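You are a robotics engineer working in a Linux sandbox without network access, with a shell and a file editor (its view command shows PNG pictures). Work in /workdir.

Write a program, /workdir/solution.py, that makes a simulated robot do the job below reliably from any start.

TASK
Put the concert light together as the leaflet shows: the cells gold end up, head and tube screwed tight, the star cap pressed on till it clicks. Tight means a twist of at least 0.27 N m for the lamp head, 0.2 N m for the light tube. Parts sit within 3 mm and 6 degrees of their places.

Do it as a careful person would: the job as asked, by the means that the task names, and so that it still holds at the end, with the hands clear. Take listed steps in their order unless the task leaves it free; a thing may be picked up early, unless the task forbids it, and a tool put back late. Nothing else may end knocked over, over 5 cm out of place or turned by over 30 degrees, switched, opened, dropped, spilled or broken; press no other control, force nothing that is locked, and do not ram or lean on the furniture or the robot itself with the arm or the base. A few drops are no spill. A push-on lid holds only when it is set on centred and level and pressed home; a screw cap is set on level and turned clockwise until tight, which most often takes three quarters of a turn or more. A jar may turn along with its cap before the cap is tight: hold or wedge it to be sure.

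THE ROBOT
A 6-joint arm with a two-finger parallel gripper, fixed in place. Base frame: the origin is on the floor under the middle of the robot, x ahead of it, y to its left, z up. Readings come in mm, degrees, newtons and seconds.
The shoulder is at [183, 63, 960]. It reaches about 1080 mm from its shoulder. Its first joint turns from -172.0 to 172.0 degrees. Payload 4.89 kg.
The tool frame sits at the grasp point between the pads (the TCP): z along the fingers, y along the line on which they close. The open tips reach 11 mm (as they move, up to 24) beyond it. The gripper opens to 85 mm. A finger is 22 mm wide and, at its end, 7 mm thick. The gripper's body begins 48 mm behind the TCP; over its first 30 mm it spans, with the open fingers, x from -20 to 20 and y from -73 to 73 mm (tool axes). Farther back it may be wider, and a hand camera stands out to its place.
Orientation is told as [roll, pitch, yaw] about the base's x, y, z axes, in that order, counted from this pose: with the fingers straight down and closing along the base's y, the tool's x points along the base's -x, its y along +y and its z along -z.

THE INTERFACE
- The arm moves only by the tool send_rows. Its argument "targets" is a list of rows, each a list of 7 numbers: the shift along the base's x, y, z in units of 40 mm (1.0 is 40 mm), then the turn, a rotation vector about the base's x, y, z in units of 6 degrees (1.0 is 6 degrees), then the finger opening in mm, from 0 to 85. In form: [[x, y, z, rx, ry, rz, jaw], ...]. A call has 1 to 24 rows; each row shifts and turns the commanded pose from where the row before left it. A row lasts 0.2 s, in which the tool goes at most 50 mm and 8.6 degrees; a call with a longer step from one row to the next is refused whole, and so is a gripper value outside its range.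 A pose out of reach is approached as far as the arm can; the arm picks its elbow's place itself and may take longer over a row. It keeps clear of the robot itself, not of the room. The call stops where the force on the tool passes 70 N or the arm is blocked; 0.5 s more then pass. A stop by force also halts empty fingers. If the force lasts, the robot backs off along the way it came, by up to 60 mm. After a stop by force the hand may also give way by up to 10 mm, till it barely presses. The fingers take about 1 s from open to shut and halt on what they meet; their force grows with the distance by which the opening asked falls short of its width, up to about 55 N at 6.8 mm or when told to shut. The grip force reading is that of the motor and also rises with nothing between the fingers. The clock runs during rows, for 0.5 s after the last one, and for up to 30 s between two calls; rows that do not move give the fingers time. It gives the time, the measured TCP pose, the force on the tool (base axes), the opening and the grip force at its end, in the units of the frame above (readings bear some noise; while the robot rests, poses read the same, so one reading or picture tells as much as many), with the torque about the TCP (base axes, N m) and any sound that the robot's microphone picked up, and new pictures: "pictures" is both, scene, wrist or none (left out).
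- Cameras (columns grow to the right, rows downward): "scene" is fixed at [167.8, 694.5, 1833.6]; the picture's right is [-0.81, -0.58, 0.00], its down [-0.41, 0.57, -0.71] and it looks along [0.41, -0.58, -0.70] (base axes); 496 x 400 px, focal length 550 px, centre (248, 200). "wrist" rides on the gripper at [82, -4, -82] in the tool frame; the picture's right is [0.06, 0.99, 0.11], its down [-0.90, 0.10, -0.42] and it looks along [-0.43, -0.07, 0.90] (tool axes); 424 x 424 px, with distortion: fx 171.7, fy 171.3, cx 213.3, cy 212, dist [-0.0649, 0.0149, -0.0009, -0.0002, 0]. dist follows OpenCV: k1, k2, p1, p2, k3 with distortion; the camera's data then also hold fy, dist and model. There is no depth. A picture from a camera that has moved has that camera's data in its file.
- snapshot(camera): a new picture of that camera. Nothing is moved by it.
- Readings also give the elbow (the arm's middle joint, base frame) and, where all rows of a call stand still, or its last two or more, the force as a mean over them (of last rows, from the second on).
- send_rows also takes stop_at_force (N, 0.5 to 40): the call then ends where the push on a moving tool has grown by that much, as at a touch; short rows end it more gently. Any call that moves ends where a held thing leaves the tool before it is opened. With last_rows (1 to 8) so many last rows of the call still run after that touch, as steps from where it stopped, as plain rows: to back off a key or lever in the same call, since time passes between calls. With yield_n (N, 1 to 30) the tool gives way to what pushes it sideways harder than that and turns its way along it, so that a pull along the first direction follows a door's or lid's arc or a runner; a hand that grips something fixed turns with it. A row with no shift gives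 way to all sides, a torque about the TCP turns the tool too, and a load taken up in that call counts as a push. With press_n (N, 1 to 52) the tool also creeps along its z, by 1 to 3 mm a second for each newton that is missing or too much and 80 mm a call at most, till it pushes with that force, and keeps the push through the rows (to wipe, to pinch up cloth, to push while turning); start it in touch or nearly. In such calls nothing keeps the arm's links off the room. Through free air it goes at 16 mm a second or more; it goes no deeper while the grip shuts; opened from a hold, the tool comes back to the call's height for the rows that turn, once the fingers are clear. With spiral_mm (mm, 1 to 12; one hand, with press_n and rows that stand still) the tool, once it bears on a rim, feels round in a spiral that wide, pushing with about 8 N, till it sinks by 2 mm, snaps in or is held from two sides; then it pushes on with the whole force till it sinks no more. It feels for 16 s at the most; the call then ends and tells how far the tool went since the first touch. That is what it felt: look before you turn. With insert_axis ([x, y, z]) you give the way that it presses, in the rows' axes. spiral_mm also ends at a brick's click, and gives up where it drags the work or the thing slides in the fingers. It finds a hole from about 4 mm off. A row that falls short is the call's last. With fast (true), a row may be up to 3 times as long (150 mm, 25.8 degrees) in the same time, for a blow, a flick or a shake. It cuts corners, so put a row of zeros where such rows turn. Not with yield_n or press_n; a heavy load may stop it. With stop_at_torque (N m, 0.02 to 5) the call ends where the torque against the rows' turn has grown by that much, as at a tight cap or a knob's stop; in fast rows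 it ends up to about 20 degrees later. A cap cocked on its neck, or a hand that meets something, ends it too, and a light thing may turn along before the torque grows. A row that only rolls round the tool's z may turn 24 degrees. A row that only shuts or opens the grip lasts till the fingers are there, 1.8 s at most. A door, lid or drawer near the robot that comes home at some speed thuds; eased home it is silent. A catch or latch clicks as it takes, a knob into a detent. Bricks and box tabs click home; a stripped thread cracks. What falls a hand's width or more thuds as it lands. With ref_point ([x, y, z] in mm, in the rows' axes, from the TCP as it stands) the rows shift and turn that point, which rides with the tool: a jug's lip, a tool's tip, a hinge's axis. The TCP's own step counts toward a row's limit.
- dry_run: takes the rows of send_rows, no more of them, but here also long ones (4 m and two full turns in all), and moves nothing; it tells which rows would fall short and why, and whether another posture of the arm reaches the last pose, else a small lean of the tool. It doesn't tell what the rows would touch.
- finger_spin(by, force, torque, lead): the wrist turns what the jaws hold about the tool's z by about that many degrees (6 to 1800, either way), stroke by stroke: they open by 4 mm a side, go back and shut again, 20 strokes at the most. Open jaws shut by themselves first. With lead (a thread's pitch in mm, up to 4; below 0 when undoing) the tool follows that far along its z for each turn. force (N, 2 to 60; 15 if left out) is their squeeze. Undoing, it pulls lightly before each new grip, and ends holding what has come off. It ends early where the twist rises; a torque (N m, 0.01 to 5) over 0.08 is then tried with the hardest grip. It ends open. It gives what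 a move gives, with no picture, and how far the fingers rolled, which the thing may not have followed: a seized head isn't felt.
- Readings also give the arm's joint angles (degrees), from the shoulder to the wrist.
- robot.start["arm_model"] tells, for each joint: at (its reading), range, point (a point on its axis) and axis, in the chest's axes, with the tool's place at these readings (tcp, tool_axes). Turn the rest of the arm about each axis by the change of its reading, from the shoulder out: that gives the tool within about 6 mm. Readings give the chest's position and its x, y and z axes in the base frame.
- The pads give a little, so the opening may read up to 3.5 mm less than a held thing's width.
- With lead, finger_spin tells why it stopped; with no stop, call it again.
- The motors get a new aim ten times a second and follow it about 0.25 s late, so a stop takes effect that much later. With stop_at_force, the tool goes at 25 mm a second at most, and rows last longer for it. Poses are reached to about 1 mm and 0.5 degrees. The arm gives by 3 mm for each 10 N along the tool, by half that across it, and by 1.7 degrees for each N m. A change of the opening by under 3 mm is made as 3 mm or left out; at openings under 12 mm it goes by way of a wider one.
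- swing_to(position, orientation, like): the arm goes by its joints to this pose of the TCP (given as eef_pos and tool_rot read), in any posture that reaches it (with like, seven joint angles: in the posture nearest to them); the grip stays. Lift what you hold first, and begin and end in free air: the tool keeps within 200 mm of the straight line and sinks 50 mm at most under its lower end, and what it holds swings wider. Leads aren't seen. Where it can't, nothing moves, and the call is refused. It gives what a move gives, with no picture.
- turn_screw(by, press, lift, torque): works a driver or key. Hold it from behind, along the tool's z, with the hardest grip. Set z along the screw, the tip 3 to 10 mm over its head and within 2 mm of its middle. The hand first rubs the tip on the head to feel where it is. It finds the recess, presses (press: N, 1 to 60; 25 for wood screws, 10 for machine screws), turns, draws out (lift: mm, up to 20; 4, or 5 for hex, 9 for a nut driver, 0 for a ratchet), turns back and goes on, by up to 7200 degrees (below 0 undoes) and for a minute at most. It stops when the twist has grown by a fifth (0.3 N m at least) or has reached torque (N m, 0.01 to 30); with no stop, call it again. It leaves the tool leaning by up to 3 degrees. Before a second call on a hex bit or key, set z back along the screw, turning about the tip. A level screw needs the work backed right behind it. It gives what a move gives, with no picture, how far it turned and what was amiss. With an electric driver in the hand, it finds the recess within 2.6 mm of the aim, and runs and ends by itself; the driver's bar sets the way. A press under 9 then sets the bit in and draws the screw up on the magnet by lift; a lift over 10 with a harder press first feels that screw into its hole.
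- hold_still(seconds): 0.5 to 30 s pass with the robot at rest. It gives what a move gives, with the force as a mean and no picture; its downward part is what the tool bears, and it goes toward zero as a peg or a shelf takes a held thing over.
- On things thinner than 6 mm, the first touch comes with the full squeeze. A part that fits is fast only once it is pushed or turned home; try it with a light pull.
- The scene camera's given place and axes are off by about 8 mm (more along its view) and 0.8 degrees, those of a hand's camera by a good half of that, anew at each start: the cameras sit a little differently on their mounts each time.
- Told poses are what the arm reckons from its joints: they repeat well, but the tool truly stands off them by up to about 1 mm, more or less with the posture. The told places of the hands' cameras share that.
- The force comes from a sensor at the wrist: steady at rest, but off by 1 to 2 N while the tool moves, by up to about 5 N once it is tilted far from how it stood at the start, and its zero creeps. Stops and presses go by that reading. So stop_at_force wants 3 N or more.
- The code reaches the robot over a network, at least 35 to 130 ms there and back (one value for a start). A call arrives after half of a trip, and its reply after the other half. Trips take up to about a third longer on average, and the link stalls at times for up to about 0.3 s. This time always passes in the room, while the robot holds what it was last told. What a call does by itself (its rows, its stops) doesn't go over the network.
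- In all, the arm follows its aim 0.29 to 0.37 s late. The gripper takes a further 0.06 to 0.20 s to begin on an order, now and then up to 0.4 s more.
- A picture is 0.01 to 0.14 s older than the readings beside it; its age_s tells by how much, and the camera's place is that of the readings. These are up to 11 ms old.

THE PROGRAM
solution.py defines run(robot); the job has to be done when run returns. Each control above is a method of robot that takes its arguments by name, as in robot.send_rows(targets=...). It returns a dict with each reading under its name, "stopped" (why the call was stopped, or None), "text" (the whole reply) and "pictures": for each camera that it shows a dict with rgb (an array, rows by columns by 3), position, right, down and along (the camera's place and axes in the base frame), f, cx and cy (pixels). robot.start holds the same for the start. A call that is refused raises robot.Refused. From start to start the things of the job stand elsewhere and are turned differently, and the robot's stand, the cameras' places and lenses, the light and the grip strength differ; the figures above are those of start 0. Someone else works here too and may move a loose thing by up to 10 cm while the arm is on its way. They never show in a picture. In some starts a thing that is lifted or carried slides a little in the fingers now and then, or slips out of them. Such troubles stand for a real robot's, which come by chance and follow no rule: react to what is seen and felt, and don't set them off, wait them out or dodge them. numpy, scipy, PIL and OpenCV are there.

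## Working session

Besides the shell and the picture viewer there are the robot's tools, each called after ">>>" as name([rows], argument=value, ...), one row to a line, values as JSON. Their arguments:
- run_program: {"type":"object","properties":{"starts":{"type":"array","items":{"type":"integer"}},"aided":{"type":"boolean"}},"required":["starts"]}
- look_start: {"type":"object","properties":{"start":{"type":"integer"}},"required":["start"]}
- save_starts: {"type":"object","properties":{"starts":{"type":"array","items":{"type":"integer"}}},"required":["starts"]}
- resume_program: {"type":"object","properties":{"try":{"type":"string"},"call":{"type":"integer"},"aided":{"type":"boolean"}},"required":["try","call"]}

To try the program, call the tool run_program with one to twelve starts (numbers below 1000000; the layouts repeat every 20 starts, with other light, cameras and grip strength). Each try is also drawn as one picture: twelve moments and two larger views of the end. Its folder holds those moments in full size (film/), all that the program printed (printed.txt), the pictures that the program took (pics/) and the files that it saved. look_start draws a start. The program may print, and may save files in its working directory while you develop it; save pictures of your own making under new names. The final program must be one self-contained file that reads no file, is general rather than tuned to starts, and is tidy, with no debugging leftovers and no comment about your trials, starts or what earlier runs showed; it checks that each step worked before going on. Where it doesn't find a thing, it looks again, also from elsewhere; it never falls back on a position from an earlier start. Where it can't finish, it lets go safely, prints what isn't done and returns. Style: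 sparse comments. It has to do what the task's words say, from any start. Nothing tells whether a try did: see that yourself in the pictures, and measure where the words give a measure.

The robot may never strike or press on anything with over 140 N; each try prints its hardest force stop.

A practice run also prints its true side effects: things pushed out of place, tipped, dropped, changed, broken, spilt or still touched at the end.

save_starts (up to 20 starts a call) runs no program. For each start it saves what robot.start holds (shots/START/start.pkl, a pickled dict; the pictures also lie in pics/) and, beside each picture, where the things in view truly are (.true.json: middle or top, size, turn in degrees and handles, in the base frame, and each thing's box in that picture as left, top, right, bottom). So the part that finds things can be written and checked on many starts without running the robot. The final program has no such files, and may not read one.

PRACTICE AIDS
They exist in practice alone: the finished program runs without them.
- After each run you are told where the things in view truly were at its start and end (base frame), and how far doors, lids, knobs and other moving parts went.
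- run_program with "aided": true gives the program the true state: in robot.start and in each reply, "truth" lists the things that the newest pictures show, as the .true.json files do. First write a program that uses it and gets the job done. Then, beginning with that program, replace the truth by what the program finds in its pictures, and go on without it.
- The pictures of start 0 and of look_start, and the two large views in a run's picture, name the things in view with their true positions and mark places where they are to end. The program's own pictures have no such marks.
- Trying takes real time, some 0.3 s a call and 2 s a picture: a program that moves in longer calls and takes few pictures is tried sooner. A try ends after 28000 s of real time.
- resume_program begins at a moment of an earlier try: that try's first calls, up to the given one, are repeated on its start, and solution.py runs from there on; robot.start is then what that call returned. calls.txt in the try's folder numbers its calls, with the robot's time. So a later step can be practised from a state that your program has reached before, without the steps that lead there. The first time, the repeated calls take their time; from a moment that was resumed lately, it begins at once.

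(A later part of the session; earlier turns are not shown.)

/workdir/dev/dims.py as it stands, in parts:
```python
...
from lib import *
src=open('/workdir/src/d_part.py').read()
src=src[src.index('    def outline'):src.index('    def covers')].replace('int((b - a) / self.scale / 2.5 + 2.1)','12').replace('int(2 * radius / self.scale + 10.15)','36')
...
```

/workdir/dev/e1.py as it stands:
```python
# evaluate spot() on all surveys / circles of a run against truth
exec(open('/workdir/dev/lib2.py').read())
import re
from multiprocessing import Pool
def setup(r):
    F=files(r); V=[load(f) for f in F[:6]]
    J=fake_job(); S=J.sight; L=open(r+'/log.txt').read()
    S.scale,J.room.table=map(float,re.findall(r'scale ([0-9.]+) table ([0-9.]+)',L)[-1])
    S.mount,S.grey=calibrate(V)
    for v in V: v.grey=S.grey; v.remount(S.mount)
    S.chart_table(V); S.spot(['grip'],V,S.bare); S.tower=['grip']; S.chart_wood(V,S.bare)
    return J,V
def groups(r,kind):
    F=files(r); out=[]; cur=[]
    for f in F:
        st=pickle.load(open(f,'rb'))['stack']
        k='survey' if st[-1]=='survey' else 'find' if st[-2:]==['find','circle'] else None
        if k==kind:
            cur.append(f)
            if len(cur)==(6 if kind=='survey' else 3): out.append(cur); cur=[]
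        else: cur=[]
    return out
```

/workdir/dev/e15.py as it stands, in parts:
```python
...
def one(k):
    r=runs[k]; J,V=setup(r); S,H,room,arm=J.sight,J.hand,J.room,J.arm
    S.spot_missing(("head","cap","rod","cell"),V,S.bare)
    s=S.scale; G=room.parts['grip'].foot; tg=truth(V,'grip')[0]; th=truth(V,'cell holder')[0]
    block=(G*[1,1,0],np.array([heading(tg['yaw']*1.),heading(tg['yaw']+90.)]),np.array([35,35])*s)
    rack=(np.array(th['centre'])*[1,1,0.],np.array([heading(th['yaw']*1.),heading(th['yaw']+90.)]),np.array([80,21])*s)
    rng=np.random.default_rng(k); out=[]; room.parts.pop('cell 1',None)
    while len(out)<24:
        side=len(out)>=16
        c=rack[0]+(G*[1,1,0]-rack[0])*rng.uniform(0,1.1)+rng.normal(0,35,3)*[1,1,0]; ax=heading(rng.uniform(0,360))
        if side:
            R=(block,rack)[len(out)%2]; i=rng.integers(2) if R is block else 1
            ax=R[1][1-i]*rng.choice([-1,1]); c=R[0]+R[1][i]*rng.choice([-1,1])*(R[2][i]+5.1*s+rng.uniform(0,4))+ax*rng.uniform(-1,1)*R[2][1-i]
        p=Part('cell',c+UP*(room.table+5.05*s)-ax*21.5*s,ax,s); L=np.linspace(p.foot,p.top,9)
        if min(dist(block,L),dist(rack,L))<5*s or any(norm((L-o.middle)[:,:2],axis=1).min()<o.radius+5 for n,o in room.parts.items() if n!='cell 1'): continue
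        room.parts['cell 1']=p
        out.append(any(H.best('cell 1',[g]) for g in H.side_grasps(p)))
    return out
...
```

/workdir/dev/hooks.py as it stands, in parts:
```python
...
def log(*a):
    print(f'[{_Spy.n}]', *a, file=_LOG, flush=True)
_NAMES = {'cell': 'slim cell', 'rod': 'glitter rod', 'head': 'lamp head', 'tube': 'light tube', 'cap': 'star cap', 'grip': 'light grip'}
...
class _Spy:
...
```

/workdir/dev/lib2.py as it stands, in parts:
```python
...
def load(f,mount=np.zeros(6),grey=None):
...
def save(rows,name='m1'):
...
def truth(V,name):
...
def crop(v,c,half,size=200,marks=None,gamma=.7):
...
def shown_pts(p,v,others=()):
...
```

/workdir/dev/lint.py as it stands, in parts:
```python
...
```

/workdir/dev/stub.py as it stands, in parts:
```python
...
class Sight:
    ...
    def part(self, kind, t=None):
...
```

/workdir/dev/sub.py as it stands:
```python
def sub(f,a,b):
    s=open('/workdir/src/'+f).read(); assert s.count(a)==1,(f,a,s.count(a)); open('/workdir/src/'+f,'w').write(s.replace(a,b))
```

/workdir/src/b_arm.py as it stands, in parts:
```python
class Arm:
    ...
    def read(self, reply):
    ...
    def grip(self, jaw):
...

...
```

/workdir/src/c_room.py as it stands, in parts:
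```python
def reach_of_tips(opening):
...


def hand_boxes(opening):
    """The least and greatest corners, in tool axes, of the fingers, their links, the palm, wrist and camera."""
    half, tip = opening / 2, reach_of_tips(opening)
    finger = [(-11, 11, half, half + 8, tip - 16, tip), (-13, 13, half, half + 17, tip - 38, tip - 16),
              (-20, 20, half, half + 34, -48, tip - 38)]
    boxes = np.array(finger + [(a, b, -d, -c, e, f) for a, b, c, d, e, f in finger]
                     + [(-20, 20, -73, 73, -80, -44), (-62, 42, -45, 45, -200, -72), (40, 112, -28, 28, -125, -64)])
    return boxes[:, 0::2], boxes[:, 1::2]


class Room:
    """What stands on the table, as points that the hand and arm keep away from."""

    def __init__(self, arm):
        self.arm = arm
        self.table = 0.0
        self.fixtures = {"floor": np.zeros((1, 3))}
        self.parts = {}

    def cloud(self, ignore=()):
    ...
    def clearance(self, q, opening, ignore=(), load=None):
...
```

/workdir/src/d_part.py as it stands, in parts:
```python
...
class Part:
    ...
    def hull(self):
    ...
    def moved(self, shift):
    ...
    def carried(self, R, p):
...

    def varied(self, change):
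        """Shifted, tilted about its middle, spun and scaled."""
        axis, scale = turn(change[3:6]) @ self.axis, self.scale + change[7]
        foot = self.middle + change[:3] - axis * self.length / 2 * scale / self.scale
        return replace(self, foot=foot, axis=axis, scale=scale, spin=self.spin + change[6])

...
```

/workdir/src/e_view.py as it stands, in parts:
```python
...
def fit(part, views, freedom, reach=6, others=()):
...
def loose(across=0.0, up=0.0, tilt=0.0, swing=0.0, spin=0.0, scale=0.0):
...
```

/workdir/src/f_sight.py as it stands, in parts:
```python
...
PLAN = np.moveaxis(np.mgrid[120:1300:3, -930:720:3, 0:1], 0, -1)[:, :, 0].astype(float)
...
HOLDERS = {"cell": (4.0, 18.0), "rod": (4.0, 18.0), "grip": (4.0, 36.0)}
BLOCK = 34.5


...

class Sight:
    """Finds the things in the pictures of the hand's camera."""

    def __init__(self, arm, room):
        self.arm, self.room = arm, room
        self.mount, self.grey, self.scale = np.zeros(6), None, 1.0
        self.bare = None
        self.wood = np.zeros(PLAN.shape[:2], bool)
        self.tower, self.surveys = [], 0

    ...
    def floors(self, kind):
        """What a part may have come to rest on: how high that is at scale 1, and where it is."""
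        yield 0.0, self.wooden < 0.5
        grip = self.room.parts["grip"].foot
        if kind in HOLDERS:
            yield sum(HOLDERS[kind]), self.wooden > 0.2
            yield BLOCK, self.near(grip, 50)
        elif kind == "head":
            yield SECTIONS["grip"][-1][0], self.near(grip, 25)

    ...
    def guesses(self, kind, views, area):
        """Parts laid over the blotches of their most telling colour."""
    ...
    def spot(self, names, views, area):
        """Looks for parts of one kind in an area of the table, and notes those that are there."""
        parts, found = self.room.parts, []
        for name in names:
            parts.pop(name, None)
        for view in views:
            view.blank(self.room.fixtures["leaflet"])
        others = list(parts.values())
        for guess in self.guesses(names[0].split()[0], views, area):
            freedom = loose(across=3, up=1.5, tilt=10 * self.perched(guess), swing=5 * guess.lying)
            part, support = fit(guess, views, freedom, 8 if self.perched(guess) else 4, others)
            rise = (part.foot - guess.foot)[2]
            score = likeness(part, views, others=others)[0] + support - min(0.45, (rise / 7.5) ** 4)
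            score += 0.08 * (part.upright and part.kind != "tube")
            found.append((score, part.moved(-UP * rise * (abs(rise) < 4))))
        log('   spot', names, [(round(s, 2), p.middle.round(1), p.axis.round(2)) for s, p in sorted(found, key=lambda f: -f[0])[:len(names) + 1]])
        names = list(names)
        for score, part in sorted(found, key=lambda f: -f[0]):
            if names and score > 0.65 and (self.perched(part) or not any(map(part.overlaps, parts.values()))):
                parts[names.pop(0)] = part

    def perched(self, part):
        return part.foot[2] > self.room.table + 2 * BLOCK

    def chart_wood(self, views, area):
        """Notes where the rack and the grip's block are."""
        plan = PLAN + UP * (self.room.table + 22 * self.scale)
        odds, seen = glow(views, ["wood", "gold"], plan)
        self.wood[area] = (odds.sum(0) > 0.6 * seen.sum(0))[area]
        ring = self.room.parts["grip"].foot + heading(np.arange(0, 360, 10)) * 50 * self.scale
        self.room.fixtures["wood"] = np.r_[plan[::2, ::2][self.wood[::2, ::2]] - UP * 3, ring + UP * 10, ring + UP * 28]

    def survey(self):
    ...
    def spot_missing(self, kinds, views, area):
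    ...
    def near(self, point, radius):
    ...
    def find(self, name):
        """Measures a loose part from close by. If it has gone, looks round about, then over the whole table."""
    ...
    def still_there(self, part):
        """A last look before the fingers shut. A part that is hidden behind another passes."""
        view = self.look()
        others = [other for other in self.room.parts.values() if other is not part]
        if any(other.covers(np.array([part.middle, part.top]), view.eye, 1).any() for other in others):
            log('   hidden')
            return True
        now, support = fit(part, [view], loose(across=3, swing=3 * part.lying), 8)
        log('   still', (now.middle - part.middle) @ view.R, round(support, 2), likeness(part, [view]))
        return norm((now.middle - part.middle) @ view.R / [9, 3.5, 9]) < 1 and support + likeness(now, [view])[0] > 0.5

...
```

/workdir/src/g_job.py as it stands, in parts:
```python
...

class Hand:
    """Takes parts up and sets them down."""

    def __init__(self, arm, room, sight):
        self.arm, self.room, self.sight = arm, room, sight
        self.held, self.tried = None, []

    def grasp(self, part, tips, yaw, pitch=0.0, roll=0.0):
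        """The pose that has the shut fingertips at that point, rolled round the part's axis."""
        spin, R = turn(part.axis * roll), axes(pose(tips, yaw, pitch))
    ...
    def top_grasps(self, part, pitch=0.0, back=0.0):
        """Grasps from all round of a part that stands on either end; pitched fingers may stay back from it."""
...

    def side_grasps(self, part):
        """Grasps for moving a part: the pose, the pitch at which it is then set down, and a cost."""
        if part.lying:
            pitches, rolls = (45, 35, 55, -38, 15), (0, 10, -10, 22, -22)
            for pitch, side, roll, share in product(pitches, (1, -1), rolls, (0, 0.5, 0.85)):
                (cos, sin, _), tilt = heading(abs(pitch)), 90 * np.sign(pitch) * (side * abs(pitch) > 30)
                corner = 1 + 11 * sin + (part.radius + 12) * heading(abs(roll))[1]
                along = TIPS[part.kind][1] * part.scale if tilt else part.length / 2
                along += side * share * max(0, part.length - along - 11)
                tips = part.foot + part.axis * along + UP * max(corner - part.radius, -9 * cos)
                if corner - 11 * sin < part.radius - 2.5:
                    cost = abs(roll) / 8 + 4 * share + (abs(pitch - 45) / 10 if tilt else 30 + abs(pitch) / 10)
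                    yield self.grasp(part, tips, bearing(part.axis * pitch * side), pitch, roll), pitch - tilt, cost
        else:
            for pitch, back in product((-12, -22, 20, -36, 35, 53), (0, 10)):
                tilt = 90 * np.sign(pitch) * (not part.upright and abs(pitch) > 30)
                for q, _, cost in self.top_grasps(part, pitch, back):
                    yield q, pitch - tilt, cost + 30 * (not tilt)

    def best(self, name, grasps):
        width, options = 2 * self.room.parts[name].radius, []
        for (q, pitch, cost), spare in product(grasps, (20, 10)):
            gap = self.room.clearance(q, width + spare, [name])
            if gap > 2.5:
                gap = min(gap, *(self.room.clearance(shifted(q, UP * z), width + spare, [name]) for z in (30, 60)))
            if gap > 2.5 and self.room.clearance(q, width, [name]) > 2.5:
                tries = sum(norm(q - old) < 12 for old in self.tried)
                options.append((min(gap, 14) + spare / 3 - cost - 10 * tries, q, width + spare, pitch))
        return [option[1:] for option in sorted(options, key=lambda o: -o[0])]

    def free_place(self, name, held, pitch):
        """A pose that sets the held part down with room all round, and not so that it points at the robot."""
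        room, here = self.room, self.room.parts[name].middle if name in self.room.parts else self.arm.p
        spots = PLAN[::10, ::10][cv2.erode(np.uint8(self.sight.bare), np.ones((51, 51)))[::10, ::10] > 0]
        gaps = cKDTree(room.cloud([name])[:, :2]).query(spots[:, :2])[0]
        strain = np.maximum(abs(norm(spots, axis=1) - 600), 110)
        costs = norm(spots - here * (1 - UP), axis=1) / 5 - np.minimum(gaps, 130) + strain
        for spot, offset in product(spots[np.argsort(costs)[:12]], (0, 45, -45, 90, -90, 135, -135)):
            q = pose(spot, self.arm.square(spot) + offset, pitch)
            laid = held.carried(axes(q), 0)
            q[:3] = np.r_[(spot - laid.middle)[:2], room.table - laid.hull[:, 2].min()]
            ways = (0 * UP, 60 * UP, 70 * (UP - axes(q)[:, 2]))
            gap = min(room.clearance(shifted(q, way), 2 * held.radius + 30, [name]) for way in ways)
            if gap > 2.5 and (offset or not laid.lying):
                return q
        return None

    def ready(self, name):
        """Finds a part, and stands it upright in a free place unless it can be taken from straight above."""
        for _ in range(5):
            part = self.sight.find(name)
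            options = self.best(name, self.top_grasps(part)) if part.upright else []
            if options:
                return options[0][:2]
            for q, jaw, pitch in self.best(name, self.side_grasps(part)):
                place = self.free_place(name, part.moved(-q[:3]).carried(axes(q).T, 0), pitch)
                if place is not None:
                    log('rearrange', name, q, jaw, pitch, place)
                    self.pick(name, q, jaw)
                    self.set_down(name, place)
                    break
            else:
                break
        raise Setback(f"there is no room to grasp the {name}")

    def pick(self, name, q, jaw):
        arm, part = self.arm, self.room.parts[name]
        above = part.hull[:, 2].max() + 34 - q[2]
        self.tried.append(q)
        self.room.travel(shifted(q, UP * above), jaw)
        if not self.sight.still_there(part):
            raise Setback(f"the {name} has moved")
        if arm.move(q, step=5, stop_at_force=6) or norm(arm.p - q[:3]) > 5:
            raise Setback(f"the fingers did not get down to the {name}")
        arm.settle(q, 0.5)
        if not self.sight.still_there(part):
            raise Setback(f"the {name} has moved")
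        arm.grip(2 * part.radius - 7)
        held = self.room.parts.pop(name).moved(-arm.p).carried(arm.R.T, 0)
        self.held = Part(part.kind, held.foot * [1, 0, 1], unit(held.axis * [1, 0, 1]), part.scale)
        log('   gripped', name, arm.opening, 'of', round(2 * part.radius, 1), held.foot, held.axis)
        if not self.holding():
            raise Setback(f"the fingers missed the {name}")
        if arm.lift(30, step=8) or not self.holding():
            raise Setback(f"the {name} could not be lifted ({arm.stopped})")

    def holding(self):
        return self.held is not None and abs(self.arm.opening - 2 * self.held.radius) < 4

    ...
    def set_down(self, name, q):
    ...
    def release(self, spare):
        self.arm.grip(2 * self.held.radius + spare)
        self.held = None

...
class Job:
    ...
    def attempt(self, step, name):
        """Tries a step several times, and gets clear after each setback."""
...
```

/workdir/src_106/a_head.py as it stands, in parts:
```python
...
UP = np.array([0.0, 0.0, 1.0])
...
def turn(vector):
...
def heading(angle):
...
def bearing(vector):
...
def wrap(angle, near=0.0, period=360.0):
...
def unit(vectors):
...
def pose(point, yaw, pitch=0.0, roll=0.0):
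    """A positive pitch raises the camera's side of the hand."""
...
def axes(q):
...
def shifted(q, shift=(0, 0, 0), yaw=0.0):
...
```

```bash
cd /workdir && sed -i 's/np.array(\[35,35\])/np.array([39.5,39.5])/; s/np.array(\[80,21\])/np.array([85,27.6])/' dev/e15.py && echo before && OMP_NUM_THREADS=1 python dev/e15.py && python - <<'E'
exec(open('dev/sub.py').read())
s=open('src/c_room.py').read()
i=s.index('def hand_boxes'); j=s.index('class Room')
s=s[:i]+'''def hand_boxes(opening):
    """The least and greatest corners, in tool axes, of the fingers, their links, the palm, wrist, plug and camera."""
    half, tip = opening / 2, reach_of_tips(opening)
    finger = [(-11, 11, half, half + 8, tip - 16, tip), (-12, 12, half, half + 17, tip - 38, tip - 16),
              (-20, 20, half, half + 34, -48, tip - 38)]
    body = [(-20, 20, -73, 73, -105, -44), (-39, 50, -39, 39, -200, -102), (-57, -30, -20, 20, -185, -83),
            (50, 108, -28, 28, -130, -71)]
    boxes = np.array(finger + [(a, b, -d, -c, e, f) for a, b, c, d, e, f in finger] + body)
    return boxes[:, 0::2], boxes[:, 1::2]


'''+s[j:]
open('src/c_room.py','w').write(s)
sub('d_part.py','''    def varied(self''','''    def within(self, q):
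        """In the axes of a tool that stands at that pose."""
        return self.moved(-q[:3]).carried(axes(q).T, 0)

    def varied(self''')
sub('g_job.py','''class Hand:
''','''def endwise(held):
    return abs(held.axis[1]) > 0.9


def span(held):
    """The opening of the jaws on a part that is given in the tool's axes."""
    return held.length if endwise(held) else 2 * held.radius


class Hand:
''')
sub('g_job.py','''    def side_grasps(self''','''    def tight_grasps(self, part):
        """Grasps that only get a lying part out of a tight place: near one end, askew, or by both ends."""
        for skew, side, pitch, share in product((0, 30, -30, 90), (1, -1), (12, 3, -8), (0, 1, -1)):
            yaw = bearing(side * part.axis) + skew
            shift = 7 * heading(yaw) if skew == 90 else max(0, part.length / 2 - part.radius) * part.axis
            tips = part.middle + share * shift + UP * max(1 + 11 * heading(abs(pitch))[1] - part.radius, -9)
            if skew < 90 or part.length < 60:
                yield self.grasp(part, tips, yaw, pitch), pitch, 32 + 4 * bool(skew) + 3 * abs(share) + abs(pitch) / 5

    def side_grasps(self''')
sub('g_job.py','''pitch, roll), pitch - tilt, cost
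''','''pitch, roll), pitch - tilt, cost
            yield from self.tight_grasps(part)
''')
s=open('src/g_job.py').read()
i=s.index('    def best('); j=s.index('    def free_place(')
s=s[:i]+'''    def best(self, name, grasps):
        """The grasps for which there is room, the best first, each with its opening."""
        room, options = self.room, []
        for (q, pitch, cost), spare in product(grasps, (20, 10)):
            held = room.parts[name].within(q)
            jaw = span(held) + spare + 25 * abs(held.axis[0] * held.axis[1])
            gap = room.clearance(q, jaw, [name])
            if gap > 2.5:
                gap = min(gap, *(room.clearance(shifted(q, UP * z), jaw, [name]) for z in (30, 60)))
            if gap > 2.5 and room.clearance(q, span(held), [name]) > 2.5:
                tries = sum(norm(q - old) < 12 for old in self.tried)
                options.append((min(gap, 14) + spare / 3 - cost - 10 * tries, q, jaw, pitch))
        return [option[1:] for option in sorted(options, key=lambda o: -o[0])]

'''+s[j:]
open('src/g_job.py','w').write(s)
sub('g_job.py','2 * held.radius + 30, [name])','span(held) + 30, [name])')
sub('g_job.py','if gap > 2.5 and (offset or not laid.lying):','if gap > 2.5 and abs(laid.axis @ heading(q[5] - offset)) < 0.9:')
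sub('g_job.py','part.moved(-q[:3]).carried(axes(q).T, 0)','part.within(q)')
sub('g_job.py','''        arm.grip(2 * part.radius - 7)
        held = self.room.parts.pop(name).moved(-arm.p).carried(arm.R.T, 0)
''','''        arm.grip(span(part.within(q)) - 7)
        held = self.room.parts.pop(name).within(arm.q)
        axis = unit(held.axis * ([0, 1, 0] if endwise(held) else [1, 0, 1]))
''')
sub('g_job.py','Part(part.kind, held.foot * [1, 0, 1], unit(held.axis * [1, 0, 1]), part.scale)','Part(part.kind, held.middle * [1, 0, 1] - axis * part.length / 2, axis, part.scale)')
sub('g_job.py','abs(self.arm.opening - 2 * self.held.radius) < 4','abs(self.arm.opening - span(self.held)) < 4')
sub('g_job.py','self.arm.grip(2 * self.held.radius + spare)','self.arm.grip(span(self.held) + spare)')
sub('f_sight.py','''        ring = self.room.parts["grip"].foot + heading(np.arange(0, 360, 10)) * 50 * self.scale
        self.room.fixtures["wood"] = np.r_[plan[::2, ::2][self.wood[::2, ::2]] - UP * 3, ring + UP * 10, ring + UP * 28]
''','''        points, centre = plan[::2, ::2][self.wood[::2, ::2]], self.room.parts["grip"].foot
        block = norm((points - centre)[:, :2], axis=1) < 60 * self.scale
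        squares = [SQUARE * self.scale @ turn(UP * angle) + centre * (1 - UP) for angle in range(0, 90, 2)]
        tree = cKDTree(PLAN[self.wood])
        square = min(squares, key=lambda s: tree.query(s)[0].sum()) + UP * self.room.table
        self.room.fixtures["wood"] = np.r_[points[~block], square + UP * 18, square + UP * BLOCK * self.scale] - UP * 3
''')
sub('f_sight.py','''BLOCK = 34.5
''','''# At scale 1: the height and the top of the grip's block.
BLOCK, SQUARE = 34.5, np.mgrid[-39:39:14j, -39:39:14j, 0:1].reshape(3, -1).T
''')
E
echo after; time OMP_NUM_THREADS=1 python dev/e15.py; OMP_NUM_THREADS=1 python dev/e14.py | cut -c1-260
```

```text
before
free 0.697 against a side 0.006 block 0.0 rack 0.0125
after
free 0.953 against a side 0.894 block 0.875 rack 0.9125
108_start261 [ 583.48 -188.32  742.7 ] [-0.64 -0.77  0.  ]
  side 5 [(array([ 583.68, -187.11,  762.59,   -2.96,    0.5 ,   80.42]), np.float64(40.8195818258362), 3)]
   [(np.float64(5.07642300825606), -8, 37.6, array([ 584., -185.,  763.,   -8.,    1., -100.])), (np.float64(4.135126846459018), 3, 36.6, array([ 584., -187.,  763.,   -3.,    0.,   80.]))]
108_start263 [ 700.83 -229.85  736.73] [ 0.92 -0.4   0.  ]
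  side 0 []
   [(np.float64(0.7101299865440431), -8, 40.6, array([ 699., -233.,  757.,   -7.,    3., -113.])), (np.float64(0.5392769214216298), np.int64(-45), 3.4, array([ 727., -241.,  757.,   18.,   41.,  -23.]))]
108_start268 [ 601.19 -121.58  745.26] [-0.2   0.98  0.  ]
  side 69 [(array([ 599.04, -119.15,  765.95,   -6.  ,   -5.29,  -48.61]), np.float64(40.63816630108443), -8)]
   [(np.float64(16.440117863309176), -8, 37.6, array([ 599., -119.,  766.,   -6.,   -5.,  -49.])), (np.float64(15.58765273091425), 12, 41.4, array([ 596., -110.,  766.,   11.,   -4., -109.]))]
108_start269 [660.42 -18.55 742.98] [-0.03  1.    0.  ]
  side 0 []
   [(np.float64(2.016757971692707), 3, 39.6, array([669., -18., 763.,  -0.,   3.,   2.])), (np.float64(0.0), np.int64(-45), 0.0, array([660.,   6., 763., -45.,  -1.,  92.]))]
real	2m29.870s
user	4m31.114s
sys	0m2.517s
```

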